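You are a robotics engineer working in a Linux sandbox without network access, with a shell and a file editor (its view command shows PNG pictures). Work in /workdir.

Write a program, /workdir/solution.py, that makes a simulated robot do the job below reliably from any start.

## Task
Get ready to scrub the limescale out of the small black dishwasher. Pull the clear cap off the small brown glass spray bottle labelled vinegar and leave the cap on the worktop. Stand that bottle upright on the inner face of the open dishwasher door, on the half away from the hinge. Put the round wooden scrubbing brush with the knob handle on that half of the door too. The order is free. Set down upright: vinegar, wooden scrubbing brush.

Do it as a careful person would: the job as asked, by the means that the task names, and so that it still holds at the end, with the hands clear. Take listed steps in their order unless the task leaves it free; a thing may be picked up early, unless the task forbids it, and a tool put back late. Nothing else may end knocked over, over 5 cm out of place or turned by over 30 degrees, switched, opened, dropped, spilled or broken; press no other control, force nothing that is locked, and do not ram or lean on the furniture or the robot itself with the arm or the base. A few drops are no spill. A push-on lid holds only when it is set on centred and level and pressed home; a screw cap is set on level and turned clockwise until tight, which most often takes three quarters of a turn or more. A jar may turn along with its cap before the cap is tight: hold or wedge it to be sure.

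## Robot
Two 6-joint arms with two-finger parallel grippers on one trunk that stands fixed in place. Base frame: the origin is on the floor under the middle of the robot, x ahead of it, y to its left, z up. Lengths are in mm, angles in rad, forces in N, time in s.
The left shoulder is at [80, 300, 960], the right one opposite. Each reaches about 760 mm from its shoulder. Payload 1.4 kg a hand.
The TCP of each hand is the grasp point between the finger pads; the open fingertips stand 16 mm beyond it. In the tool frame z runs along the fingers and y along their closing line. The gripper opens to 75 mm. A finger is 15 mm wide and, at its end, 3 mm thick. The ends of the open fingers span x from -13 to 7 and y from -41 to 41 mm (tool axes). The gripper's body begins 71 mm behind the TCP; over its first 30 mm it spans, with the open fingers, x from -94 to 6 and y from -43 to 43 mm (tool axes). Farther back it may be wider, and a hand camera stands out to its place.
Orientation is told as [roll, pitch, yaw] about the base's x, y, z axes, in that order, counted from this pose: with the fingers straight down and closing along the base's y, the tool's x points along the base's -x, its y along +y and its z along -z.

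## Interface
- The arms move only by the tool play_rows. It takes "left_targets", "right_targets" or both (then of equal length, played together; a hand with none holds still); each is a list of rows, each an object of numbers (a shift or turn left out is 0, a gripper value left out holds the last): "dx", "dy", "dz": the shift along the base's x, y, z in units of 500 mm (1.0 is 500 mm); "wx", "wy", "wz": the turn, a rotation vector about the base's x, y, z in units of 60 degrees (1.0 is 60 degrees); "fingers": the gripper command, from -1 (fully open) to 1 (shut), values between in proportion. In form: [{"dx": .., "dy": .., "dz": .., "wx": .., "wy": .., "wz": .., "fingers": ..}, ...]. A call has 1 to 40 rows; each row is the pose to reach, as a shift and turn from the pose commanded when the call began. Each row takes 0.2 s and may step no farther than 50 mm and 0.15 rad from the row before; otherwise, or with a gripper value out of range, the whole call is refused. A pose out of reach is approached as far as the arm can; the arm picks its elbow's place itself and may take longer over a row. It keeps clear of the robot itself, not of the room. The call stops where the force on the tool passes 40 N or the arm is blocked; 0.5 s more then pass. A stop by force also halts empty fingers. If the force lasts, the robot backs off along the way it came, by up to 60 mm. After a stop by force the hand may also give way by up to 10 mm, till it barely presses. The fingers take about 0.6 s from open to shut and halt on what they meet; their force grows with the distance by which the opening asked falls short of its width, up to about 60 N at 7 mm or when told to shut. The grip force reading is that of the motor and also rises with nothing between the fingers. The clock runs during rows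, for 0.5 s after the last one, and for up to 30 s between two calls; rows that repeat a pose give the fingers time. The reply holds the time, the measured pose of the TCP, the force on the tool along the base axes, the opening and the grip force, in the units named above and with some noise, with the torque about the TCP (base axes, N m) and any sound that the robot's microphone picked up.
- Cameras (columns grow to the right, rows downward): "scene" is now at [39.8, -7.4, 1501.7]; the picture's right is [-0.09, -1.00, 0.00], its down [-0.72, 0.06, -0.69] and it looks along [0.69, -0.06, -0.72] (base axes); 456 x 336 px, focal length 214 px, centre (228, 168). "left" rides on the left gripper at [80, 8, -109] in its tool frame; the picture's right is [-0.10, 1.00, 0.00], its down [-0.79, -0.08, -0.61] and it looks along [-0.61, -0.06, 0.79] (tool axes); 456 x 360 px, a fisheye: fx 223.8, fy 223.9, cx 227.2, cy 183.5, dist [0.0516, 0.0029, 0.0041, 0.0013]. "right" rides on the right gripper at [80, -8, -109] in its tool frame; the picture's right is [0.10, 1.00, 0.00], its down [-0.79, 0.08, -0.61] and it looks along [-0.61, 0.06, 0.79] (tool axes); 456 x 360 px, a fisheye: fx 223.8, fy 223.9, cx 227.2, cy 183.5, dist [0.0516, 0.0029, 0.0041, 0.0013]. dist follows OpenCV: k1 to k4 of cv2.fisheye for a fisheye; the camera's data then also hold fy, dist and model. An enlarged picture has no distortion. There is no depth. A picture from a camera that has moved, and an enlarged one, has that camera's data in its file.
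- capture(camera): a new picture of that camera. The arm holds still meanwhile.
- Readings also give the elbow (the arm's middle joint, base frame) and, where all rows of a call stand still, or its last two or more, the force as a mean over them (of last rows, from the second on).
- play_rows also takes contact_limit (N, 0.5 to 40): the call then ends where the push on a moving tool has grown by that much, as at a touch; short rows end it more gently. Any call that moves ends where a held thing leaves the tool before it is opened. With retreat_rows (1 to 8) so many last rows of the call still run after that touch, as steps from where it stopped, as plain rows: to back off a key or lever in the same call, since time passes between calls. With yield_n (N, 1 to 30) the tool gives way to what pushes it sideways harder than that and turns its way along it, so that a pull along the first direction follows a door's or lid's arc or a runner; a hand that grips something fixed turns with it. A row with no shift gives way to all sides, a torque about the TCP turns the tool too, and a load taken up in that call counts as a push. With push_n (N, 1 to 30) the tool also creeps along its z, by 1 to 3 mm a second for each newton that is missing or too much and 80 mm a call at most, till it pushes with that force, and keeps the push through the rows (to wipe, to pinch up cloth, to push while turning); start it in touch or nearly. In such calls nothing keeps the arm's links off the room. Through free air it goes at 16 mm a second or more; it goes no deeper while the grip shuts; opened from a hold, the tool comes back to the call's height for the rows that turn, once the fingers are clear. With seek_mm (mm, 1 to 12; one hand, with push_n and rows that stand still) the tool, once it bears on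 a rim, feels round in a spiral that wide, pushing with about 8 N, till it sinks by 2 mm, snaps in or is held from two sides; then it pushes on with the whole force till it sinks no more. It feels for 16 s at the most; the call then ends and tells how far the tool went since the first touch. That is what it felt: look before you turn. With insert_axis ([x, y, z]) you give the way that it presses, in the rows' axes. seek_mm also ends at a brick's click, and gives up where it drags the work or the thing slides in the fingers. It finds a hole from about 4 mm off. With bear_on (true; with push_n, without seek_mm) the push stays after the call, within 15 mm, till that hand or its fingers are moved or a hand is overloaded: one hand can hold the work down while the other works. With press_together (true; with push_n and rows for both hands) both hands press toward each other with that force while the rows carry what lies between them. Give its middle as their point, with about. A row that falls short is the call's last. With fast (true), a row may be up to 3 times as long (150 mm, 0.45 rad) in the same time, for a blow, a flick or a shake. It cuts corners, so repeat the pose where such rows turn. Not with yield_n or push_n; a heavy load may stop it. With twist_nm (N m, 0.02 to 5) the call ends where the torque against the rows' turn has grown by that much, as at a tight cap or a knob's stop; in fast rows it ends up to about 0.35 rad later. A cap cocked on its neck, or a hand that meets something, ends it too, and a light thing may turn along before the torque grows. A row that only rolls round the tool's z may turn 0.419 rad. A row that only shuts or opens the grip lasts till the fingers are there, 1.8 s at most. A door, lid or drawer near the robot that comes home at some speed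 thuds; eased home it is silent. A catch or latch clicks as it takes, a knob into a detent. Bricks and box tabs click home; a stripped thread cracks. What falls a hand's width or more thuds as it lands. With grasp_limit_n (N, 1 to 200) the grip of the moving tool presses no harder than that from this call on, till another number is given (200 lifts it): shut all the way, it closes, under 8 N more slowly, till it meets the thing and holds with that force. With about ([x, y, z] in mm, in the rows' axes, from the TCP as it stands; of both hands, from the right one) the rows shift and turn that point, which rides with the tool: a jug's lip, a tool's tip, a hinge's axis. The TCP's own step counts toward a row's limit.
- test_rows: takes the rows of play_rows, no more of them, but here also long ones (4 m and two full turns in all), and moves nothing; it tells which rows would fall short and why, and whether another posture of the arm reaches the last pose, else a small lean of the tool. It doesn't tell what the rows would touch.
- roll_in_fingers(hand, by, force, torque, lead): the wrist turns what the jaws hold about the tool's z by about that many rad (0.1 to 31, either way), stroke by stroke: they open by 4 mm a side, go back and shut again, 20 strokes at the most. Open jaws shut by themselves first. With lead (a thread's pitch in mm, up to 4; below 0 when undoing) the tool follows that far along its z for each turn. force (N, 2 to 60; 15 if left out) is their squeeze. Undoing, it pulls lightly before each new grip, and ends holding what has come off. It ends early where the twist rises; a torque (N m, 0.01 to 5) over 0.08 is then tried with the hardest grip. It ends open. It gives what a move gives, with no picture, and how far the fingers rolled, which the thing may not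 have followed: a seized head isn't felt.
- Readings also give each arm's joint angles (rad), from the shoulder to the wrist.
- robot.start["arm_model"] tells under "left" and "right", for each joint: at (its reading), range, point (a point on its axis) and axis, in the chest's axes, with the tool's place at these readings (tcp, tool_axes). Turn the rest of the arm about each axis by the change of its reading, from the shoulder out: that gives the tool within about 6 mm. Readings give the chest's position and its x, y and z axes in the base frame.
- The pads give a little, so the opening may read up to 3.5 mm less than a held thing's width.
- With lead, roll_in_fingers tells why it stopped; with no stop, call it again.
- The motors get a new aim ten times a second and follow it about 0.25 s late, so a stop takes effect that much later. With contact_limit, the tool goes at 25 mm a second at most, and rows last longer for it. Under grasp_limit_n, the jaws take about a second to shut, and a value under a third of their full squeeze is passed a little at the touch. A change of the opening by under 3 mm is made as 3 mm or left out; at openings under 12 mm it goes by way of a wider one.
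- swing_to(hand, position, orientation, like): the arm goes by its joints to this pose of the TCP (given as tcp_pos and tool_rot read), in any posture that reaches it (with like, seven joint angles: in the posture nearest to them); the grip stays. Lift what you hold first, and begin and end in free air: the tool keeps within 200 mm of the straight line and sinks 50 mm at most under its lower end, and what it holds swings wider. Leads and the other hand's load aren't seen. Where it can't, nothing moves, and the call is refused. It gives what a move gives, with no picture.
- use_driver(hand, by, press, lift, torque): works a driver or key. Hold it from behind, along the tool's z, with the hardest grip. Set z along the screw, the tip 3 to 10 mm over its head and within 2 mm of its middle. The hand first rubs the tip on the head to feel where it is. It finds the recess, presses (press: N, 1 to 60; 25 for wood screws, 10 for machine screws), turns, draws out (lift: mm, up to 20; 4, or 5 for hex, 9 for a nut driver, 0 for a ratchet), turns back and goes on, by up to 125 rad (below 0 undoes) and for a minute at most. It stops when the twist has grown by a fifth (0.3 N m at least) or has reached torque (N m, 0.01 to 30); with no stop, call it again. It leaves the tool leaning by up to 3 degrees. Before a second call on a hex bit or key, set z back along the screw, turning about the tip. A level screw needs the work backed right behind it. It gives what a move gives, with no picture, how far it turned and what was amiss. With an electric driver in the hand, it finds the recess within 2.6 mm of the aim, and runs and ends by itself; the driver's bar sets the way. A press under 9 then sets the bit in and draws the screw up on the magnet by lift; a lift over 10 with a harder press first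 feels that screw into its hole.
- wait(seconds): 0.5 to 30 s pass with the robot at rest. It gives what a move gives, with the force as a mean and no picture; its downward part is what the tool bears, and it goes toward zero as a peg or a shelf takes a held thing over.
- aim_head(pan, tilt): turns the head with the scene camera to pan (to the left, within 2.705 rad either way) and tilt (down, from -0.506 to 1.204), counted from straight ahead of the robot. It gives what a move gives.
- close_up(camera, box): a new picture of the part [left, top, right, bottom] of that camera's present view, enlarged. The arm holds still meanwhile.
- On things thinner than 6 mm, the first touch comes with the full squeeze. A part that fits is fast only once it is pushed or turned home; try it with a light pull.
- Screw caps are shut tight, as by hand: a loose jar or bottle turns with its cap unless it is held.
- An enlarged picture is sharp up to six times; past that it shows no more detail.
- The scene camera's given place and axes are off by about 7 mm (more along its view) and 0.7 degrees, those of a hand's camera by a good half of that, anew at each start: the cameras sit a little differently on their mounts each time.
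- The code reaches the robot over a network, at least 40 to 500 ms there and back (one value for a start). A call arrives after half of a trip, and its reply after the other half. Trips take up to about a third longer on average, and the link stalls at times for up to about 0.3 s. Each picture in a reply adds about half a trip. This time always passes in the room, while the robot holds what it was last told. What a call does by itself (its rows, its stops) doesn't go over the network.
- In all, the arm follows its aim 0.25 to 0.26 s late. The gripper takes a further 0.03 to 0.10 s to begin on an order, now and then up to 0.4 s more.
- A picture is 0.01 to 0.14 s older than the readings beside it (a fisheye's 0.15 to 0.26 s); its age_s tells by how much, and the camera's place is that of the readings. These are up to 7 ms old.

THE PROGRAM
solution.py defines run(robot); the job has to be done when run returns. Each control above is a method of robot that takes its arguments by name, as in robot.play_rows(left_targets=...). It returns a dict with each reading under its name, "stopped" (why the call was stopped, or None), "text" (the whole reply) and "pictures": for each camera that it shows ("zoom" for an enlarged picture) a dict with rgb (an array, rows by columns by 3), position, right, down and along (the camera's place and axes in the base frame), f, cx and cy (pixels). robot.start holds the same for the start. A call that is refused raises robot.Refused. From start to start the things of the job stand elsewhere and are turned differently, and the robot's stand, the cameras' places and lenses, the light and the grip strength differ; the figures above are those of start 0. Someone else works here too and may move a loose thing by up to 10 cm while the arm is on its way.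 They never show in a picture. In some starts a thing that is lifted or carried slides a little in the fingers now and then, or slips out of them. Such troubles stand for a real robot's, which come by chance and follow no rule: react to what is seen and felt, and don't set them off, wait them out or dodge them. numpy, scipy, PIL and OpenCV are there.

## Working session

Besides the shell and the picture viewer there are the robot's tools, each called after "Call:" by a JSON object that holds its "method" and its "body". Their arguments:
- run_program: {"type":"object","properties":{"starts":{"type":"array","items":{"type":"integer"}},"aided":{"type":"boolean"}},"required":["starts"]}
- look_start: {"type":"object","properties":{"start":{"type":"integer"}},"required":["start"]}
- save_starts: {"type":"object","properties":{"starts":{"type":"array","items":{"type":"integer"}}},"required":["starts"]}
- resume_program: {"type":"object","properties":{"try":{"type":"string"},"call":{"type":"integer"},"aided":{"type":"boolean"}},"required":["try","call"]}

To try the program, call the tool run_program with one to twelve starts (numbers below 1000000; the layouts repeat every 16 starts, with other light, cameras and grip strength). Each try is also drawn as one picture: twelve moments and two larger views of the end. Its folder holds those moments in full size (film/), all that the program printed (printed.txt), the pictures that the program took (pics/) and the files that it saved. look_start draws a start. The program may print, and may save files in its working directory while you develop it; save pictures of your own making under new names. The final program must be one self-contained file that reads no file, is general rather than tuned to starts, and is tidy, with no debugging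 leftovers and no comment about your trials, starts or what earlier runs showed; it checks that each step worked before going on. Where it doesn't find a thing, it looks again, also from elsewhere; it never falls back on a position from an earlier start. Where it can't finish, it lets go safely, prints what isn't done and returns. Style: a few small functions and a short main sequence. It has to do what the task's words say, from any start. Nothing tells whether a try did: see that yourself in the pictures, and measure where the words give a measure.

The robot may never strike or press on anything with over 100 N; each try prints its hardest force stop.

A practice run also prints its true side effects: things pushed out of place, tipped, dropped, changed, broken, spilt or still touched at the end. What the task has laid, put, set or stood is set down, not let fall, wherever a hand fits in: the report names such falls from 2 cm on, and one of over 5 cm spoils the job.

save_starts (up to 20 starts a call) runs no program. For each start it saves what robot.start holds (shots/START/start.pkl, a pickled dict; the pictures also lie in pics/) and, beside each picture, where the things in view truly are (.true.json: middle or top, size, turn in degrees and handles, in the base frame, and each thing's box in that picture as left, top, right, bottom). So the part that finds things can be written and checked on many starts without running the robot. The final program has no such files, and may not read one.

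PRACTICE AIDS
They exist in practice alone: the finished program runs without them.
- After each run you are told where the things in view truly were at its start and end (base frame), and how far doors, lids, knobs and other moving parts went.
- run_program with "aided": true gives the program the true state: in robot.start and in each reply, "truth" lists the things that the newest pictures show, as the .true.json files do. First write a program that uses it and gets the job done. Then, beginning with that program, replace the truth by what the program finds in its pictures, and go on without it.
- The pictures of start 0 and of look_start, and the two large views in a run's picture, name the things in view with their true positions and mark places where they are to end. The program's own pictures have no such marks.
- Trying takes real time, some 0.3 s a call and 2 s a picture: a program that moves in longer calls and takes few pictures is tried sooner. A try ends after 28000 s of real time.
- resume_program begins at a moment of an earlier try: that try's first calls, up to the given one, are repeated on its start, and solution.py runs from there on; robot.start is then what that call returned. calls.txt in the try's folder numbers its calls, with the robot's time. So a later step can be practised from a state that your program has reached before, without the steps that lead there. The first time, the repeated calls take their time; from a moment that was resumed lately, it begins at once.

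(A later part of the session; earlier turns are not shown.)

```bash
cd /workdir && sed -n 400,800p solution.py
```

```text
    def release(self, wider=30):
        """Open the fingers and draw them back."""
        self.open(self.gap + wider)
        self.shift(20 * UP - 70 * self.axes[:, 2], step=15)

    def look(self):
        """A picture whose camera stands where it truly is relative to the fingers as read."""
        picture = self.robot.capture(camera=self.side)["pictures"][self.side]
        return dict(picture, position=picture["position"] - self.axes @ self.mount_error)

    def calibrate(self):
        """Measure the camera's mounting from the open fingers in its picture."""
        self.open()
        fit = match(self.look(), OPEN_FINGERS, self.place, [self.axes], grid([15] * 3, [1.5] * 3),
                    [5, 5, 5, 0.005, 0.005, 0.005])
        if fit.score < CLEAR:
            raise Trouble(f"the {self.side} camera does not show its fingers")
        self.mount_error += (fit.origin - self.place) @ self.axes

    def held(self):
        """Where the held thing was last seen in the hand."""
        return Fit(self.place + self.axes @ self.load.foot, self.axes @ self.load.axes)

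    def hold(self, thing, fit, up):
        self.load = Load(thing, (fit.origin - self.place) @ self.axes, self.axes.T @ fit.axes, up @ self.axes)

    def grip_point(self, fit):
        """The point of a thing's axis that lies between the fingers."""
        return fit.origin + fit.axes[:, 2] * ((self.place - fit.origin) @ fit.axes[:, 2])

    def check_load(self):
        """See how far the held thing has slid or swung in the fingers."""
        last = self.held()
        fit = locate(self.look(), self.load.thing, last.origin, last.axes, (8, 30, 15))
        if fit.score > CLEAR:
            fit = fit._replace(origin=fit.origin + self.grip_point(last) - self.grip_point(fit))
            self.hold(self.load.thing, fit, fit.axes @ last.axes.T @ self.axes @ self.load.up)

    def carry(self, foot, heading):
        """Bring the held thing's foot to a place, upright as far as the reach allows."""
        axes = turn(np.cross(self.axes @ self.load.up, UP)) @ self.axes
        axes = turn(UP * (np.radians(heading) - azimuth(axes[:, 2]))) @ axes
        axes = self.reaching(foot - axes @ self.load.foot, axes)
        self.settle(foot - axes @ self.load.foot, axes, within=7)


# ---------------------------------------------------------------- grasping, setting down, pulling

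# A thing is taken at this height and width, with its axis that far beyond the TCP, give or take the play.
# Seen end on it cannot be measured from close by, so then the last look is from the last standoff.
Grip = namedtuple("Grip", "thing least_score standoffs height width beyond play dip opening force end_on",
                  defaults=[False])
KNOB = Grip(BRUSH, SURE, (150, 90, 35), height=65, width=30, beyond=2, play=3.5, dip=22, opening=56, force=10)
COLLAR = Grip(CAPPED, CLEAR, (150, 90, 35), height=95, width=22, beyond=3, play=3.5, dip=18, opening=50, force=25)
BODY = Grip(CAPPED, FAINT, (70, 30), height=29, width=43, beyond=0, play=4, dip=15, opening=75, force=60)
CAP_WALL = Grip(CAPPED, FAINT, (55, 25), height=120, width=20, beyond=3, play=3.5, dip=42, opening=42, force=25)
APPROACH = np.array([-0.2, 0.0, 1.0])  # in tool axes; from the camera's side, to keep the whole thing in view


def close_in(arm, expected, grip, axes):
    """Bring the open fingers round a thing, looking anew at each standoff; give its last fit."""
    def aim(fit):
        return fit.origin + fit.axes[:, 2] * grip.height - grip.beyond * axes[:, 2]

    fit, doubt = expected, 60
    for back, near in [(back, 0) for back in grip.standoffs] + [(0, grip.play * k) for k in (1, 1.3, 1.8, 2.4)]:
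        target, span = aim(fit), max(0.75 * back, 20)
        arm.settle(target - back * axes @ APPROACH, axes, within=1.2 + back / 15)
        if near and grip.end_on:
            return fit
        picture = arm.look()
        fit = locate(picture, grip.thing, fit.origin, fit.axes, (span, min(span, 55), span))
        if grip is BODY:  # glare narrows the glass, so the other hand's reading tells more of its distance
            sight = aim(fit) - picture["position"]
            excess = (aim(fit) - aim(expected)) @ ahead(axes) / (sight @ ahead(axes))
            fit = fit._replace(origin=fit.origin - 0.6 * excess * sight)
        if fit.score < grip.least_score or np.linalg.norm((aim(fit) - target)[:2]) > doubt:
            raise Trouble(f"the {grip.thing.name} is not where the {arm.side} hand expected it")
        if np.linalg.norm(aim(fit) - arm.place) < near:
            return fit
        skew = np.cross(fit.axes[:, 2], axes[:, 1]) * (fit.axes[:, 2] @ axes[:, 1])
        axes, doubt = turn(skew) @ axes, 25
    raise Trouble(f"the {arm.side} hand does not come to rest at the {grip.thing.name}")


def grasp(arm, expected, grip, axes):
    """Take hold of a thing, or else draw the hand back."""
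    try:
        arm.open(grip.opening)
        fit = close_in(arm, expected, grip, axes)
        arm.hold(grip.thing, fit, unit(expected.axes[:, 2] + fit.axes[:, 2]))
        arm.shut(grip.force)
        if abs(arm.gap - grip.width) > 4:
            raise Trouble(f"the {arm.side} hand has a bad hold of the {grip.thing.name}")
    except Trouble:
        arm.release(12)
        raise


def touch_down(arm, level):
    """Lower the load in small steps till it stops sinking, and ease off; tell whether it rests at level."""
    heights = [arm.place[2]]
    while len(heights) < (5 if heights[0] - heights[-1] > 6 else 9) or heights[-4] - heights[-1] > 3:
        if arm.held().origin[2] < level - 40:
            return False
        arm.shift(-4 * UP)
        heights.append(arm.place[2])
    arm.shift(8 * UP)
    for _ in range(3):
        if arm.place[2] > heights[-1] + 2.5:
            arm.shift(-3 * UP)
    return arm.held().origin[2] < level + 40


def set_down(arm, spot, heading, over):
    """Carry the load that far over a spot, lower it till it stands there, and take the hand away."""
    arm.rise(spot[2] + over + (arm.place - arm.held().origin)[2])
    for height in (over, 52):
        arm.check_load()
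        arm.carry(spot + height * UP, heading)
    if not touch_down(arm, spot[2]):
        raise Trouble(f"the {arm.load.thing.name} found no footing")
    arm.release()
    arm.park()


def pull_apart(robot, left, right):
    """Draw the hands apart along the bottle's axis, harder and harder; tell whether something gave."""
    pulls = [(arm, arm.joints, sign * arm.held().axes[:, 2]) for arm, sign in ((left, -1), (right, 1))]
    parted = right.place[2] - left.place[2] + 40
    for force in range(0, 38, 2):
        rows = {}
        for arm, joints, way in pulls:
            (place, axes), (next_place, next_axes) = (arm.strained(joints, way * f) for f in (force, force + 2))
            rows[arm.side + "_targets"] = ramp(next_place - place, between(axes, next_axes), 1)
        reply = robot.play_rows(**rows)
        left.note(reply)
        right.note(reply)
        if reply["stopped"] or right.place[2] - left.place[2] > parted:
            break
    return right.place[2] - left.place[2] > parted


def clear_heading(arm, foot, others):
    """The heading nearest to straight out at which the hand passes the other things."""
    backs = np.arange(0, 281, 20)
    widths = np.minimum(32 + 0.4 * backs, 58) + 23

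    def worth(heading):
        hand = foot - np.outer(backs, direction(heading))
        room = min([25] + [(np.linalg.norm(hand - other, axis=1) - widths).min() for other in others])
        return room - 0.3 * abs(heading - arm.bearing(foot))

    return max(arm.bearing(foot) + np.arange(-40, 41, 5), key=worth)


def pick_lying(arm, fit, grip, spot):
    """Stand a fallen thing up in the hand. One that does not lie crosswise is only laid so, on the spot."""
    grip = grip._replace(least_score=FAINT, standoffs=(110, 65), height=max(grip.height, 74), beyond=7, play=7,
                         opening=grip.width + 18, force=45)
    place = fit.origin + fit.axes[:, 2] * grip.height + 10 * UP
    out = arm.bearing(place)
    lie = (np.degrees(azimuth(fit.axes[:, 2])) - out + 180) % 360 - 180
    about_face = 180 * (abs(lie) > 125)
    crosswise = 70 < abs(lie) < 125 and arm.from_above(place, out + lie, [90 + grip.dip])
    options = crosswise or arm.from_above(place, out + lie + about_face, range(42, 91, 3))
    if not options:
        raise Trouble(f"the {grip.thing.name} lies out of reach")
    for height in (120, 0):
        arm.move(place - 100 * options[0] @ APPROACH + height * (UP - direction(out)), options[0])
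    grasp(arm, fit, grip._replace(end_on=abs(lie) < 60), options[0])
    arm.settle(arm.place + 60 * UP, arm.axes, within=7)
    place = np.r_[spot[:2], arm.place[2]]
    if crosswise:
        arm.move(place + 100 * UP, attitude(out, grip.dip))
    else:
        dip = np.degrees(np.arccos(abs(arm.load.up[2])))
        options = arm.from_above(place, out + 98 * np.sign(lie) + about_face, [dip]) or options
        arm.move(place, options[0])
        touch_down(arm, fit.origin[2])
        arm.release(14)


# ---------------------------------------------------------------- the job

WORKTOP_VIEW = np.array([640.0, -220.0, WORKTOP_Z])  # the middles of the areas that are searched
DOOR_VIEW = np.array([600.0, 220.0, DOOR_Z])
MEETING = np.array([280.0, -25.0, 1035.0])  # in free air between the arms
# Near the door's free edge, so that the left hand's camera hangs clear beyond it.
DOOR_SPOTS = {"right": [-12, -62, 0], "left": [-18, 55, 0]}
GOALS = {CAP: "the cap pulled off and left on the worktop",
         BOTTLE: "the vinegar bottle upright on the outer half of the door",
         BRUSH: "the scrubbing brush upright on the outer half of the door"}


class Job:
    """The job's state and steps. Each step can be begun anew after a trouble."""

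    def __init__(self, robot):
        self.robot, self.head = robot, Head(robot)
        self.left, self.right = Arm(robot, "left"), Arm(robot, "right")
        self.door, self.cap_grip = None, CAP_WALL
        self.vacated = []  # the places on the worktop that things were taken from, with the hand's heading
        self.spots = {}  # where each thing was put
        self.undone = set(GOALS)

    def advance(self):
        """Take the step that follows from what the hands hold."""
        in_left, in_right = (arm.load and arm.load.thing for arm in (self.left, self.right))
        if not self.door:
            self.get_ready()
        elif in_right is BRUSH:
            self.stand_on_door(self.right)
        elif in_right is CAP:
            self.put(self.right, *self.vacated[0], 160)
        elif in_left is BOTTLE:
            self.stand_on_door(self.left)
        elif in_left is CAPPED:
            self.uncap()
        elif in_right is CAPPED:
            self.hand_over()
        else:
            self.review()
            if self.wanted():
                self.pick_nearest()

    def wanted(self):
        """The things that are still to be fetched from the worktop."""
        return [thing for goal, thing in ((BOTTLE, CAPPED), (BRUSH, BRUSH)) if goal in self.undone]

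    def get_ready(self):
        """Raise the arms out of the head's view, and measure their cameras and the door."""
        for arm in (self.right, self.left):
            arm.move(np.array([240, arm.place[1], arm.place[2] + 20]), arm.axes)
            arm.rise(1030)
            arm.move(*PARKED[arm.side])
            arm.calibrate()
        for picture in self.views(self.left, DOOR_VIEW):
            door = match(picture, DOOR, DOOR_VIEW - [70, 0, 0], [LEVEL], grid([180, 200, 0], [4, 4, 1]),
                         [10, 10, 0, 0, 0, 0.03])
            if door.score > CLEAR:
                self.door = door
                return
        raise Trouble("the open door is not to be seen")

    def views(self, arm, middle):
        """Pictures of a surface: by the head, then by the arm's camera from two sides."""
        yield self.head.look(middle + 40 * UP, 270)
        for side in (-20, 20):
            axes = attitude(arm.bearing(middle) + side, 50)
            arm.move(middle * [1, 1, 0] + 1130 * UP - 260 * ahead(axes), axes)
            picture = arm.look()
            arm.park()
            yield picture

    def search(self):
        """The fits of the wanted things that stand or lie on the worktop."""
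        for picture in self.views(self.right, WORKTOP_VIEW):
            fits = {}
            for thing in self.wanted():
                upright, fallen = (find(picture, thing, WORKTOP_VIEW, 260) for find in (standing, lying))
                fit = fallen if fallen.score > upright.score + 0.06 else upright
                if fit.score > SURE:
                    fits[thing] = fit
            if fits:
                return fits
        raise Trouble("nothing that is still wanted is seen on the worktop")

    def pick_nearest(self):
        """Lift the nearer of the things with the right hand; one that has fallen over comes last."""
        fits = self.search()
        upright = [thing for thing in fits if fits[thing].axes[2, 2] > 0.5]
        thing = min(upright or fits, key=lambda thing: np.linalg.norm(fits[thing].origin - self.right.base))
        fit, grip = fits.pop(thing), KNOB if thing is BRUSH else COLLAR
        if upright:
            self.pick_standing(fit.origin, grip, [other.origin for other in fits.values()])
        else:
            spot = np.array([self.door.origin[0] + 25, fit.origin[1] + 80 * fit.axes[1, 2], WORKTOP_Z])
            self.vacated.append((spot, self.right.bearing(spot)))
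            pick_lying(self.right, fit, grip, spot)

    def pick_standing(self, foot, grip, others):
        """Reach past the other things, make sure that this one is still there, and lift it."""
        arm = self.right
        grip = grip._replace(standoffs=np.minimum(grip.standoffs, np.hypot(*(foot - arm.base)[:2]) - 300))
        heading = clear_heading(arm, foot, others)
        axes = arm.reaching(foot + (grip.height + 20) * UP, attitude(heading, grip.dip))
        for height in (200, grip.height):
            arm.move(foot + height * UP - grip.standoffs[0] * axes @ APPROACH, axes)
        now = standing(self.head.look(foot + 50 * UP, 200), grip.thing, foot, 120)
        if now.score > SURE and np.linalg.norm(now.origin - foot) > 15:
            raise Trouble(f"the {grip.thing.name} has been moved")
        grasp(arm, Fit(foot), grip, axes)
        if now.score > SURE:
            self.head.learn(now.origin, arm.grip_point(arm.held()))
        self.vacated.append((foot, heading))
        arm.shift(70 * UP - 5 * ahead(axes), -0.08 * axes[:, 1], step=15)

    def hand_over(self):
        """Pass the bottle from the right hand to the left."""
        self.right.rise(1120)
        self.left.move(MEETING + [0, 170, 70], attitude(-85, BODY.dip))
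        self.right.check_load()
        self.right.carry(MEETING, 90)
        grasp(self.left, Fit(self.right.held().origin), BODY, attitude(-90, BODY.dip))
        self.right.release(12)

    def uncap(self):
        """Pull the cap off the bottle in the left hand."""
        left, right = self.left, self.right
        left.carry(MEETING, -90)
        grasp(right, Fit(left.held().origin), self.cap_grip, attitude(90, CAP_WALL.dip))
        parted = pull_apart(self.robot, left, right)
        if left.gap < BODY.width - 10:
            left.open()
            raise Trouble("the bottle came along with its cap")
        if not parted or right.gap < CAP_WALL.width - 5:
            right.release(12)
            self.cap_grip = self.cap_grip._replace(force=self.cap_grip.force + 10)
            raise Trouble("the cap did not come off")
        left.load = left.load._replace(thing=BOTTLE)
        right.load = right.load._replace(thing=CAP, foot=right.load.foot + right.load.axes[:, 2] * CAP_PROFILE[0][1])
        right.shift(20 * UP - 70 * ahead(right.axes))
        left.carry(MEETING, -90)

    def put(self, arm, spot, heading, over):
        """Set the load on a spot that the head has seen; a second try goes a little less far."""
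        thing = arm.load.thing
        self.spots[thing] = spot - 12 * (thing in self.spots) * direction(heading)
        set_down(arm, self.head.corrected(self.spots[thing]), heading, over)

    def stand_on_door(self, arm):
        spot = self.door.origin + self.door.axes @ DOOR_SPOTS[arm.side]
        if arm is self.left:
            self.put(arm, spot, 0, 160)
        else:
            self.put(arm, spot, arm.bearing(spot), 75)

    def review(self):
        """With the hands clear, see which things stand where they were put."""
        self.right.park()
        self.left.park()
        self.undone = set(GOALS)
        for thing, spot in self.spots.items():
            if standing(self.head.look(spot + 40 * UP, 150), thing, spot, 36).score > CLEAR:
                self.undone.remove(thing)

    def give_up(self):
        """Set down what the hands still hold, and draw them back."""
        if self.right.load:
            set_down(self.right, *self.vacated[-1], 160)
        self.right.park()
        if self.left.load:
            self.stand_on_door(self.left)
        self.review()


def run(robot):
    job, troubles = Job(robot), 0
    while job.wanted() and troubles < 10:
        try:
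            if troubles < 7:
                job.advance()
            else:
                job.give_up()
                break
        except (Trouble, robot.Refused) as trouble:
            print(f"Trouble: {trouble}")
            troubles += 1
    for thing in job.undone:
        print(f"Not done: {GOALS[thing]}")
```

View /workdir/tmp/ends.png

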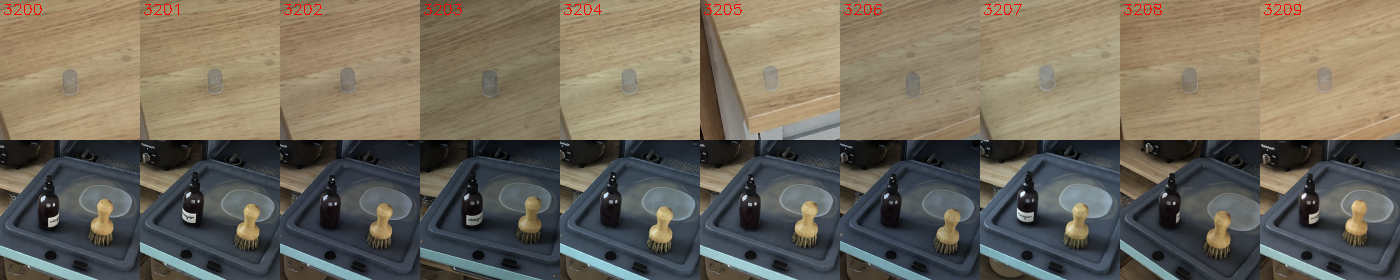

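```bash
cd /workdir && ls runs | tail -15 && cat ends.py && cat src/a_vision.py src/b_arm.py src/c_task.py | diff - solution.py && echo same
```

```text
030_start3
030_start6
031_start15
031_start2
031_start7
032_start3200
032_start3201
032_start3202
032_start3203
032_start3204
032_start3205
032_start3206
032_start3207
032_start3208
032_start3209
import glob,sys,cv2,json,numpy as np
cols=[]
for d in sorted(glob.glob(f'runs/{sys.argv[1]}*')):
    z=sorted(glob.glob(d+'/pics/*zoom*.png'))[-3:]
    z.sort(key=lambda f:json.load(open(f[:-4]+'.json'))['along'][1])
    t=[]
    for f,k in((z[0],.3),(z[2],.5)):
        im=cv2.imread(f); h,w=im.shape[:2]; r=int(h*k); x=w//2+(int(h*.15) if k==.5 else 0)
        t.append(cv2.resize(im[h//2-r:h//2+r,x-r:x+r],(140,140),interpolation=cv2.INTER_AREA))
    c=np.vstack(t); cv2.putText(c,d[-4:],(2,14),0,.5,(0,0,255),1); cols.append(c)
cv2.imwrite('tmp/ends.png',np.hstack(cols))
same
```

Call:
{"method": "run_program", "body": {"starts": [3210,3211,3212,3213,3214,3215]}}

```text
start 3210: the program ran to its end; ended at 474 s after 322 calls; force stops 0; side effects: none; picture: runs/033_start3210/film.png
truly, at the start (base frame, mm): vinegar mister middle [756.0, -61.0, 915.0], turned -134.0 degrees; open dishwasher door top [455.0, 301.0, 1008.0], turned 0.0 degrees; wooden scrubbing brush middle [500.0, -100.0, 907.0], turned 0.0 degrees; dishwasher door middle [531.0, 300.0, 987.0], turned to 89.0 degrees (shut 0.0, open 89.0); top kitchen unit drawer middle [723.0, -275.0, 733.0], slid to 0.0 (shut 0.0, open 655.0); spray arm middle [745.0, -420.0, 868.0], turned 84.0 degrees; second kitchen unit drawer middle [723.0, -275.0, 600.0], slid to 0.0 (shut 0.0, open 655.0); nail brush middle [815.0, -430.0, 877.0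], turned 88.0 degrees; vinegar mister cap middle [756.0, -61.0, 978.0], turned -134.0 degrees; vinegar mister button middle [756.0, -61.0, 981.0], slid to -0.0 (shut 0.0, open 4.0)
truly, at the end (base frame, mm): vinegar mister middle [439.0, 347.0, 1064.0], turned 171.0 degrees; open dishwasher door top [455.0, 301.0, 1008.0], turned 0.0 degrees; wooden scrubbing brush middle [441.0, 232.0, 1055.0], turned 31.0 degrees; vinegar mister button middle [441.0, 347.0, 1129.0], slid to -0.0 (shut 0.0, open 4.0); dishwasher door middle [531.0, 301.0, 987.0], turned to 89.0 degrees (shut 0.0, open 89.0); spray arm middle [745.0, -420.0, 868.0], turned 84.0 degrees; sponge middle [730.0, -620.0, 876.0]
truly, parts that move: dishwasher door turns from 0 (shut) to 89 (open) degrees: 89 at the start, 89 to 89 on the way, 89 at the end; top kitchen unit drawer slides from 0 (shut) to 655 (open) mm: 0 at the start, 0 to 0 on the way, 0 at the end; second kitchen unit drawer slides from 0 (shut) to 655 (open) mm: 0 at the start, 0 to 0 on the way, 0 at the end; vinegar mister button slides from 0 (shut) to 4 (open) mm: -0 at the start, -0 to -0 on the way, -0 at the end; start key slides from 0 (shut) to 2 (open) mm: -0 at the start, -0 to -0 on the way, -0 at the end; power key slides from 0 (shut) to 2 (open) mm: -0 at the start, -0 to -0 on the way, -0 at the end; sign slider slides from 0 (shut) to 58 (open) mm: 0 at the start, 0 to 0 on the way, 0 at the end; tub light button slides from 0 (shut) to 2 (open) mm: -0 at the start, -0 to -0 on the way, -0 at the end
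Trouble: the capped bottle is not where the right hand expected it
Trouble: the capped bottle is not where the right hand expected it
Trouble: the capped bottle slipped out of the right hand

start 3211: the program ran to its end; ended at 361 s after 204 calls; force stops 0; side effects: none; picture: runs/033_start3211/film.png
truly, at the start (base frame, mm): vinegar mister middle [549.0, -177.0, 915.0], turned -2.0 degrees; open dishwasher door top [455.0, 301.0, 1008.0], turned 0.0 degrees; wooden scrubbing brush middle [500.0, -100.0, 907.0], turned 0.0 degrees; vinegar mister cap middle [549.0, -177.0, 978.0], turned -2.0 degrees; vinegar mister button middle [549.0, -177.0, 981.0], slid to -0.0 (shut 0.0, open 4.0); dishwasher door middle [531.0, 300.0, 987.0], turned to 89.0 degrees (shut 0.0, open 89.0); top kitchen unit drawer middle [723.0, -275.0, 733.0], slid to 0.0 (shut 0.0, open 655.0); spray arm middle [745.0, -420.0, 868.0], turned 84.0 degrees; second kitchen unit drawer middle [723.0, -275.0, 600.0], slid to 0.0 (shut 0.0, open 655.0); nail brush middle [815.0, -430.0, 877.0], turned 88.0 degrees
truly, at the end (base frame, mm): vinegar mister middle [438.0, 367.0, 1064.0], turned 171.0 degrees; open dishwasher door top [455.0, 301.0, 1008.0], turned 0.0 degrees; wooden scrubbing brush middle [437.0, 243.0, 1055.0], turned 32.0 degrees; vinegar mister button middle [439.0, 367.0, 1130.0], slid to -0.0 (shut 0.0, open 4.0); dishwasher door middle [531.0, 301.0, 987.0], turned to 89.0 degrees (shut 0.0, open 89.0); spray arm middle [745.0, -420.0, 868.0], turned 84.0 degrees; sponge middle [730.0, -620.0, 876.0]
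truly, parts that move: vinegar mister button slides from 0 (shut) to 4 (open) mm: -0 at the start, -0 to -0 on the way, -0 at the end; dishwasher door turns from 0 (shut) to 89 (open) degrees: 89 at the start, 89 to 89 on the way, 89 at the end; top kitchen unit drawer slides from 0 (shut) to 655 (open) mm: 0 at the start, 0 to 0 on the way, 0 at the end; second kitchen unit drawer slides from 0 (shut) to 655 (open) mm: 0 at the start, 0 to 0 on the way, 0 at the end; start key slides from 0 (shut) to 2 (open) mm: -0 at the start, -0 to -0 on the way, -0 at the end; power key slides from 0 (shut) to 2 (open) mm: -0 at the start, -0 to -0 on the way, -0 at the end; sign slider slides from 0 (shut) to 58 (open) mm: 0 at the start, 0 to 0 on the way, 0 at the end; tub light button slides from 0 (shut) to 2 (open) mm: -0 at the start, -0 to -0 on the way, -0 at the end
Trouble: the cap did not come off

start 3212: the program ran to its end; ended at 303 s after 196 calls; force stops 1, the hardest at 40 N; side effects: none; picture: runs/033_start3212/film.png
truly, at the start (base frame, mm): vinegar mister middle [758.0, -261.0, 915.0], turned -136.0 degrees; open dishwasher door top [555.0, 201.0, 1008.0], turned 0.0 degrees; wooden scrubbing brush middle [600.0, -200.0, 907.0], turned 0.0 degrees; dishwasher door middle [631.0, 200.0, 987.0], turned to 89.0 degrees (shut 0.0, open 89.0)
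truly, at the end (base frame, mm): vinegar mister middle [547.0, 249.0, 1063.0], turned 44.0 degrees; open dishwasher door top [555.0, 201.0, 1008.0], turned 0.0 degrees; wooden scrubbing brush middle [543.0, 133.0, 1055.0], turned 32.0 degrees; vinegar mister button middle [548.0, 249.0, 1129.0], slid to -0.0 (shut 0.0, open 4.0); potted plant middle [374.0, 859.0, 1185.0], turned 0.0 degrees; vinegar mister cap middle [605.0, -207.0, 874.0], turned -124.0 degrees
truly, parts that move: dishwasher door turns from 0 (shut) to 89 (open) degrees: 89 at the start, 89 to 89 on the way, 89 at the end; vinegar mister button slides from 0 (shut) to 4 (open) mm: -0 at the start, -0 to -0 on the way, -0 at the end; top kitchen unit drawer slides from 0 (shut) to 655 (open) mm: 0 at the start, 0 to 0 on the way, 0 at the end; start key slides from 0 (shut) to 2 (open) mm: -0 at the start, -0 to -0 on the way, -0 at the end; power key slides from 0 (shut) to 2 (open) mm: -0 at the start, -0 to -0 on the way, -0 at the end; second kitchen unit drawer slides from 0 (shut) to 655 (open) mm: 0 at the start, 0 to 0 on the way, 0 at the end; sign slider slides from 0 (shut) to 58 (open) mm: 0 at the start, 0 to 0 on the way, 0 at the end; tub light button slides from 0 (shut) to 2 (open) mm: -0 at the start, -0 to -0 on the way, -0 at the end
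Trouble: the left arm stopped in row 6 (right hand): the force on the tool passed its limit at 40 N (the readings are from after the stop); the commanded pose is now the measured one

start 3213: the program ran to its end; ended at 289 s after 199 calls; force stops 0; side effects: none; picture: runs/033_start3213/film.png
truly, at the start (base frame, mm): vinegar mister middle [567.0, -274.0, 915.0], turned 101.0 degrees; open dishwasher door top [505.0, 201.0, 1008.0], turned 0.0 degrees; wooden scrubbing brush middle [550.0, -200.0, 907.0], turned 0.0 degrees; vinegar mister cap middle [567.0, -274.0, 978.0], turned 101.0 degrees; vinegar mister button middle [567.0, -274.0, 981.0], slid to -0.0 (shut 0.0, open 4.0); dishwasher door middle [581.0, 201.0, 987.0], turned to 89.0 degrees (shut 0.0, open 89.0); top kitchen unit drawer middle [773.0, -375.0, 733.0], slid to 0.0 (shut 0.0, open 655.0)
truly, at the end (base frame, mm): vinegar mister middle [501.0, 265.0, 1063.0], turned -84.0 degrees; open dishwasher door top [505.0, 201.0, 1008.0], turned 0.0 degrees; wooden scrubbing brush middle [490.0, 144.0, 1055.0], turned 19.0 degrees; vinegar mister button middle [502.0, 265.0, 1129.0], slid to -0.0 (shut 0.0, open 4.0); potted plant middle [324.0, 859.0, 1185.0], turned 0.0 degrees; dishwasher door middle [581.0, 201.0, 987.0], turned to 89.0 degrees (shut 0.0, open 89.0)
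truly, parts that move: vinegar mister button slides from 0 (shut) to 4 (open) mm: -0 at the start, -0 to -0 on the way, -0 at the end; dishwasher door turns from 0 (shut) to 89 (open) degrees: 89 at the start, 89 to 89 on the way, 89 at the end; top kitchen unit drawer slides from 0 (shut) to 655 (open) mm: 0 at the start, 0 to 0 on the way, 0 at the end; start key slides from 0 (shut) to 2 (open) mm: -0 at the start, -0 to -0 on the way, -0 at the end; power key slides from 0 (shut) to 2 (open) mm: -0 at the start, -0 to -0 on the way, -0 at the end; sign slider slides from 0 (shut) to 58 (open) mm: 0 at the start, 0 to 0 on the way, 0 at the end; tub light button slides from 0 (shut) to 2 (open) mm: -0 at the start, -0 to -0 on the way, -0 at the end; water tank slides from 0 (shut) to 200 (open) mm: 0 at the start, 0 to 0 on the way, 0 at the end
Trouble: the brush is not where the right hand expected it

start 3214: the program ran to its end; ended at 334 s after 206 calls; force stops 0; side effects: none; picture: runs/033_start3214/film.png
truly, at the start (base frame, mm): vinegar mister middle [669.0, -316.0, 915.0], turned 23.0 degrees; open dishwasher door top [555.0, 151.0, 1008.0], turned 0.0 degrees; wooden scrubbing brush middle [600.0, -250.0, 907.0], turned 0.0 degrees; vinegar mister cap middle [669.0, -316.0, 978.0], turned 23.0 degrees; dishwasher door middle [631.0, 150.0, 987.0], turned to 89.0 degrees (shut 0.0, open 89.0)
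truly, at the end (base frame, mm): vinegar mister middle [544.0, 206.0, 1063.0], turned -154.0 degrees; open dishwasher door top [555.0, 151.0, 1008.0], turned 0.0 degrees; wooden scrubbing brush middle [542.0, 84.0, 1055.0], turned 47.0 degrees; potted plant middle [374.0, 809.0, 1185.0], turned 0.0 degrees; vinegar mister button middle [546.0, 206.0, 1129.0], slid to -0.0 (shut 0.0, open 4.0); vinegar mister cap middle [667.0, -252.0, 874.0], turned 16.0 degrees
truly, parts that move: dishwasher door turns from 0 (shut) to 89 (open) degrees: 89 at the start, 89 to 89 on the way, 89 at the end; vinegar mister button slides from 0 (shut) to 4 (open) mm: -0 at the start, -0 to -0 on the way, -0 at the end; start key slides from 0 (shut) to 2 (open) mm: -0 at the start, -0 to -0 on the way, -0 at the end; power key slides from 0 (shut) to 2 (open) mm: -0 at the start, -0 to -0 on the way, -0 at the end; top kitchen unit drawer slides from 0 (shut) to 655 (open) mm: 0 at the start, 0 to 0 on the way, 0 at the end; second kitchen unit drawer slides from 0 (shut) to 655 (open) mm: 0 at the start, 0 to 0 on the way, 0 at the end; sign slider slides from 0 (shut) to 58 (open) mm: 0 at the start, 0 to 0 on the way, 0 at the end; tub light button slides from 0 (shut) to 2 (open) mm: -0 at the start, -0 to -0 on the way, -0 at the end
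Trouble: the brush is not where the right hand expected it

start 3215: the program ran to its end; ended at 309 s after 195 calls; force stops 0; side effects: none; picture: runs/033_start3215/film.png
truly, at the start (base frame, mm): vinegar mister middle [620.0, -229.0, 915.0], turned -12.0 degrees; open dishwasher door top [555.0, 251.0, 1008.0], turned 0.0 degrees; wooden scrubbing brush middle [600.0, -150.0, 907.0], turned 0.0 degrees; vinegar mister cap middle [620.0, -229.0, 978.0], turned -12.0 degrees; vinegar mister button middle [620.0, -229.0, 981.0], slid to -0.0 (shut 0.0, open 4.0); dishwasher door middle [631.0, 250.0, 987.0], turned to 89.0 degrees (shut 0.0, open 89.0)
truly, at the end (base frame, mm): vinegar mister middle [550.0, 310.0, 1063.0], turned 164.0 degrees; open dishwasher door top [555.0, 251.0, 1008.0], turned 0.0 degrees; wooden scrubbing brush middle [551.0, 185.0, 1055.0], turned 9.0 degrees; vinegar mister button middle [551.0, 310.0, 1129.0], slid to -0.0 (shut 0.0, open 4.0); dishwasher door middle [631.0, 251.0, 987.0], turned to 89.0 degrees (shut 0.0, open 89.0); potted plant middle [374.0, 909.0, 1185.0], turned 0.0 degrees; vinegar mister cap middle [631.0, -227.0, 874.0], turned -14.0 degrees
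truly, parts that move: vinegar mister button slides from 0 (shut) to 4 (open) mm: -0 at the start, -0 to -0 on the way, -0 at the end; dishwasher door turns from 0 (shut) to 89 (open) degrees: 89 at the start, 89 to 89 on the way, 89 at the end; start key slides from 0 (shut) to 2 (open) mm: -0 at the start, -0 to -0 on the way, -0 at the end; power key slides from 0 (shut) to 2 (open) mm: -0 at the start, -0 to -0 on the way, -0 at the end; top kitchen unit drawer slides from 0 (shut) to 655 (open) mm: 0 at the start, 0 to 0 on the way, 0 at the end; second kitchen unit drawer slides from 0 (shut) to 655 (open) mm: 0 at the start, 0 to 0 on the way, 0 at the end; sign slider slides from 0 (shut) to 58 (open) mm: 0 at the start, 0 to 0 on the way, 0 at the end; tub light button slides from 0 (shut) to 2 (open) mm: -0 at the start, -0 to -0 on the way, -0 at the end
Trouble: the brush is not where the right hand expected it
```

```bash
cd /workdir && python3 ends.py 033 && ls runs/033_start3212 runs/033_start3212/film && head -c 1500 runs/033_start3212/calls.txt && grep -n -i "stop" runs/033_start3212/calls.txt | cut -c1-400
```

```text
runs/033_start3212:
calls.txt
film
film.png
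pics
printed.txt
solution.py

runs/033_start3212/film:
00_0s.png
01_21s.png
02_38s.png
03_61s.png
04_86s.png
05_104s.png
06_123s.png
07_158s.png
08_197s.png
09_247s.png
10_291s.png
11_303s.png
1 2.0 s play_rows
2 4.8 s play_rows
3 8.3 s play_rows
4 9.4 s play_rows
5 9.6 s capture
6 11.5 s play_rows
7 14.3 s play_rows
8 17.4 s play_rows
9 18.5 s play_rows
10 18.7 s capture
11 20.5 s aim_head
12 20.8 s capture
13 21.0 s close_up
14 23.0 s aim_head
15 23.2 s capture
16 23.6 s close_up
17 34.5 s play_rows
18 36.4 s play_rows
19 37.6 s aim_head
20 37.8 s capture
21 38.2 s close_up
22 39.7 s play_rows
23 40.8 s play_rows
24 41.0 s capture
25 44.4 s play_rows
26 44.6 s capture
27 47.7 s play_rows
28 47.9 s capture
29 49.8 s play_rows
30 50.9 s play_rows
31 51.1 s capture
32 52.7 s play_rows
33 53.8 s play_rows
34 54.9 s play_rows
35 55.2 s capture
36 58.7 s play_rows
37 60.6 s play_rows
38 63.7 s play_rows
39 63.9 s capture
40 69.8 s play_rows
41 70.0 s capture
42 71.7 s play_rows
43 72.8 s play_rows
44 73.9 s play_rows
45 75.0 s play_rows
46 76.1 s play_rows
47 77.2 s play_rows
48 78.3 s play_rows
49 79.5 s play_rows
50 80.6 s play_rows
51 81.7 s play_rows
52 82.8 s play_rows
53 84.1 s play_rows
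54 86.2 s play_rows
55 91.2 s play_rows
56 92.8 s aim_head
57 93.0 s capture
58 93.3 s close_up
59 95.1 s aim_head
60 95.3 s capture
61 95.6 s close_up
62 103.8 s play_rows
63 105.5 s play_rows
64 106.8 s aim_head
65 107.0 s capture
66 107.3 s close_up
67 109.3 s play_rows
68 110.4 s play_rows
69 110.7 s capture
70 116.4 s play_rows
71 116.6 s capture
72 120.9 s play_rows
73 121.1 s capture
74 123.2 s play_rows
75 124.3 s play_rows
76 125.4 s play_rows
77 125.6 s capture
78 129.4
```

View /workdir/tmp/ends.png

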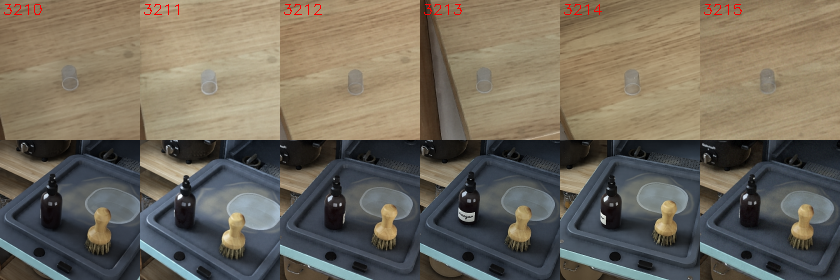

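View /workdir/runs/033_start3212/film.png

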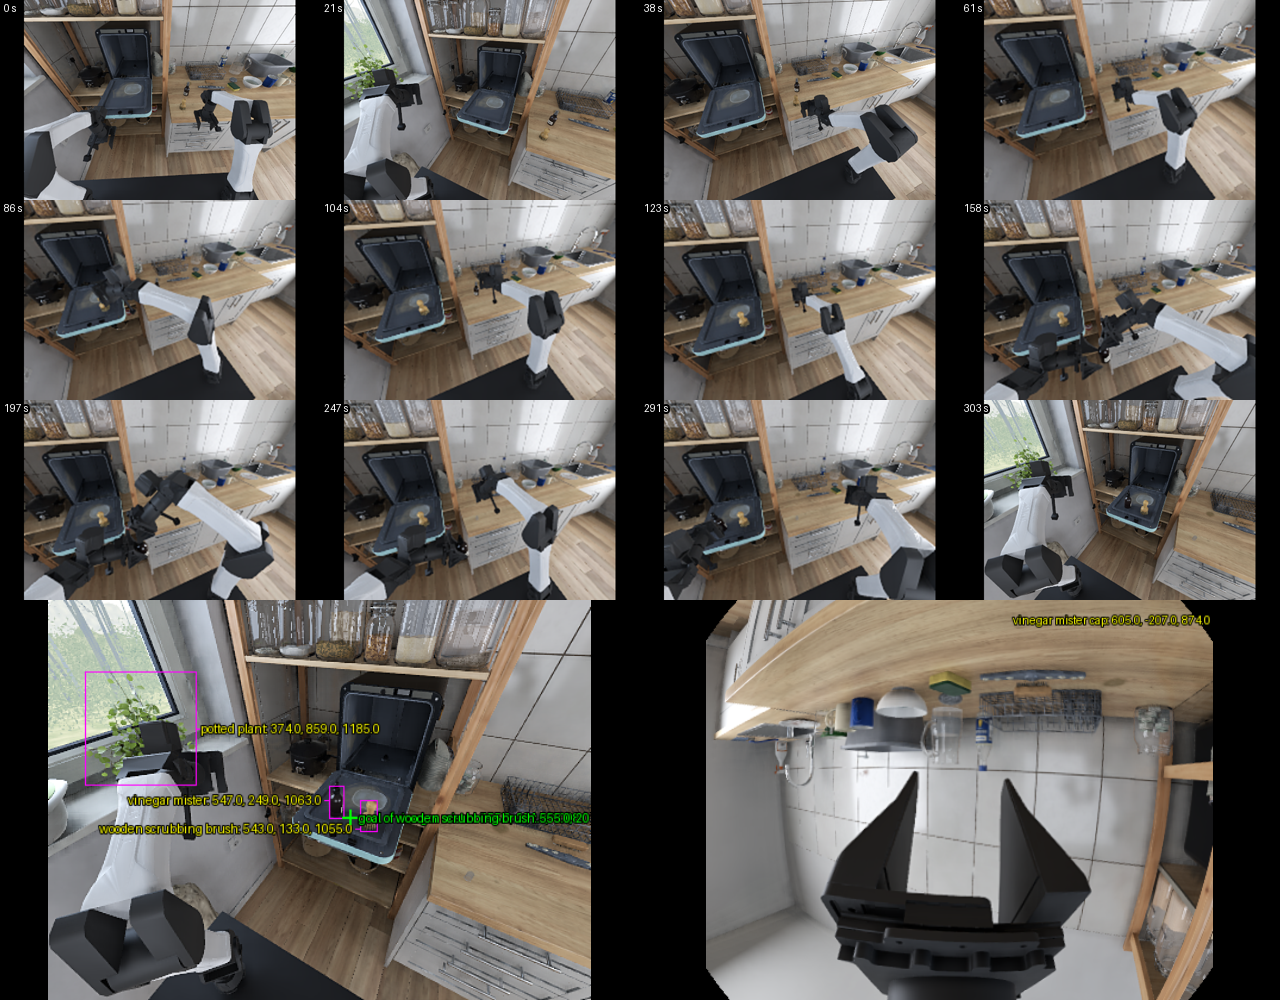

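```bash
cd /workdir && sed -n 76,196p runs/033_start3212/calls.txt | awk '{printf "%s:%s:%s ", $1,$2,substr($4,1,4)} END{print ""}'; cat runs/033_start3212/printed.txt; ls runs/033_start3212/pics | grep png | tr '\n' ' '; echo; cat src/z_debug.py; cat resume_tail.py
```

```text
76:125.4:play 77:125.6:capt 78:129.4:play 79:131.3:play 80:134.1:play 81:136.0:play 82:140.3:play 83:140.5:capt 84:148.9:play 85:150.8:play 86:151.9:play 87:154.4:play 88:154.6:capt 89:158.3:play 90:158.5:capt 91:160.6:play 92:161.7:play 93:161.9:capt 94:163.6:play 95:164.8:play 96:165.8:play 97:167.0:play 98:168.1:play 99:168.4:capt 100:170.5:play 101:171.6:play 102:173.7:play 103:175.0:play 104:176.1:play 105:177.4:play 106:179.2:play 107:180.1:play 108:181.1:play 109:182.0:play 110:183.1:play 111:184.2:play 112:185.1:play 113:186.2:play 114:186.4:capt 115:189.1:play 116:190.4:play 117:190.6:capt 118:192.4:play 119:192.6:capt 120:195.7:play 121:196.8:play 122:197.9:play 123:199.0:play 124:200.1:play 125:201.2:play 126:202.4:play 127:203.5:play 128:204.6:play 129:205.7:play 130:206.8:play 131:207.9:play 132:209.6:play 133:211.1:play 134:214.2:play 135:214.4:capt 136:221.8:play 137:222.1:capt 138:224.6:play 139:225.7:play 140:226.8:play 141:228.0:play 142:229.1:play 143:230.2:play 144:231.3:play 145:232.4:play 146:233.5:play 147:234.7:play 148:235.8:play 149:236.9:play 150:238.1:play 151:239.2:play 152:240.3:play 153:241.8:play 154:243.9:play 155:247.1:play 156:250.2:play 157:253.1:play 158:253.3:capt 159:259.8:play 160:260.9:play 161:261.1:capt 162:264.3:play 163:265.4:play 164:266.5:play 165:267.6:play 166:268.7:play 167:269.9:play 168:270.9:play 169:272.1:play 170:273.2:play 171:274.3:play 172:275.4:play 173:276.5:play 174:277.7:play 175:278.8:play 176:279.9:play 177:281.0:play 178:282.1:play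 179:283.2:play 180:284.3:play 181:285.5:play 182:286.6:play 183:287.7:play 184:289.1:play 185:291.2:play 186:292.9:play 187:296.0:play 188:297.6:aim_ 189:297.9:capt 190:298.2:clos 191:300.0:aim_ 192:300.3:capt 193:300.6:clos 194:302.6:aim_ 195:302.8:capt 196:303.1:clos 
Trouble: the left arm stopped in row 6 (right hand): the force on the tool passed its limit at 40 N (the readings are from after the stop); the commanded pose is now the measured one
000_left.png 000_right.png 000_scene.png 006_right.png 012_left.png 015_scene.png 016_zoom.png 018_scene.png 019_zoom.png 024_scene.png 025_zoom.png 028_right.png 031_right.png 033_right.png 037_right.png 042_right.png 047_right.png 050_right.png 070_scene.png 071_zoom.png 073_scene.png 074_zoom.png 079_scene.png 080_zoom.png 083_right.png 086_right.png 088_right.png 093_right.png 101_right.png 107_left.png 110_left.png 113_left.png 120_left.png 137_right.png 140_right.png 142_right.png 160_right.png 163_right.png 186_left.png 190_left.png 220_scene.png 221_zoom.png 223_scene.png 224_zoom.png 226_scene.png 227_zoom.png 


# DEBUG
import pickle as _pk, traceback as _tb
_run, _match, _LOG = run, match, []
class _Spy:
    def __init__(s, r): s._r = r; s.start = r.start; s.Refused = r.Refused; s.n = 0; s.k = 0
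    def __getattr__(s, name):
        def f(**k):
            s.n += 1
            r = getattr(s._r, name)(**k)
            for p in r["pictures"].values(): p["call"] = s.n; p["k"] = s.k; s.k += 1
            _LOG.append(("call", s.n, name, k, {a: b for a, b in r.items() if a != "pictures"}, [x.name for x in _tb.extract_stack()[:-1]]))
            return r
        return f
def match(picture, shape, origin, attitudes, offsets, slack):
    fit = _match(picture, shape, origin, attitudes, offsets, slack)
    name = [k for k, v in globals().items() if v is shape or (isinstance(v, Thing) and v.shape is shape)][-1]
    _LOG.append(("fit", picture.get("call", 0), name, {a: b for a, b in picture.items() if a != "rgb"}, tuple(fit), origin))
    return fit
_print = print
def print(*a): _LOG.append(("print", 0, " ".join(map(str, a)))); _print(*a)
def run(robot):
    try: _run(_Spy(robot))
    except Trouble as e: print("TROUBLE", e)
    finally: _pk.dump(_LOG, open("log.pkl", "wb"))

_run2 = run
def run(robot):
    robot.start["pictures"]["scene"] = robot.capture(camera="scene")["pictures"]["scene"]
    robot.start.setdefault("arm_model", {'left': {'at': [0.00471, 0.13736, 0.0, 2.06368, 0.9334, 1.56434, -0.00436], 'range': [[-2.58309, 3.01942], [-1.53589, 2.05949], [0.0, 0.0], [0.03491, 3.05433], [-1.53589, 1.53589], [0.03491, 3.10669], [-2.05949, 2.05949]], 'point': [[60.0, 300.0, -40.9], [80.0, 299.9, 0.0], [80.0, 299.9, 0.0], [116.1, 299.7, 261.5], [349.4, 298.6, 165.6], [389.5, 298.4, 91.9], [350.2, 298.4, 56.3]], 'axis': [[0.0, 0.0, -1.0], [0.0047, 1.0, 0.0], [0.0, 0.0, 0.0], [0.0047, 1.0, 0.0], [0.0047, 1.0, 0.0], [1.0, -0.0047, 0.0071], [-0.007, 0.0065, 1.0]], 'slides': [False, False, False, False, False, False, False], 'tcp': [307.1, 298.0, -75.0], 'tool_axes': [[-0.9999, 0.0092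, -0.0071], [0.0092, 0.9999, -0.0064], [0.007, -0.0065, -1.0]]}, 'right': {'at': [-0.00419, 0.46705, 0.0, 1.62909, 1.04493, 1.56434, -0.00454], 'range': [[-2.58309, 3.01942], [-1.53589, 2.05949], [0.0, 0.0], [0.03491, 3.05433], [-1.53589, 1.53589], [0.03491, 3.10669], [-2.05949, 2.05949]], 'point': [[60.0, -300.0, -40.9], [80.0, -300.1, 0.0], [80.0, -300.1, 0.0], [198.9, -300.6, 235.7], [440.9, -301.6, 164.8], [480.5, -301.8, 90.8], [441.0, -301.4, 55.5]], 'axis': [[0.0, 0.0, 1.0], [0.0042, 1.0, 0.0], [0.0, 0.0, 0.0], [0.0042, 1.0, 0.0], [0.0042, 1.0, 0.0], [-1.0, 0.0042, -0.0005], [0.0005, 0.0065, -1.0]], 'slides': [False, False, False, False, False, False, False], 'tcp': [397.0, -300.5, -75.6], 'tool_axes': [[-1.0, -0.0002, -0.0005], [-0.0002, 1.0, 0.0065], [0.0005, 0.0065, -1.0]]}})
    del GOALS[BRUSH]
    _i = Job.__init__
    def init(s, r): _i(s, r); s.vacated.append((np.array([600, -250, 860.0]), 5))
    Job.__init__ = init
    _run2(robot)
```

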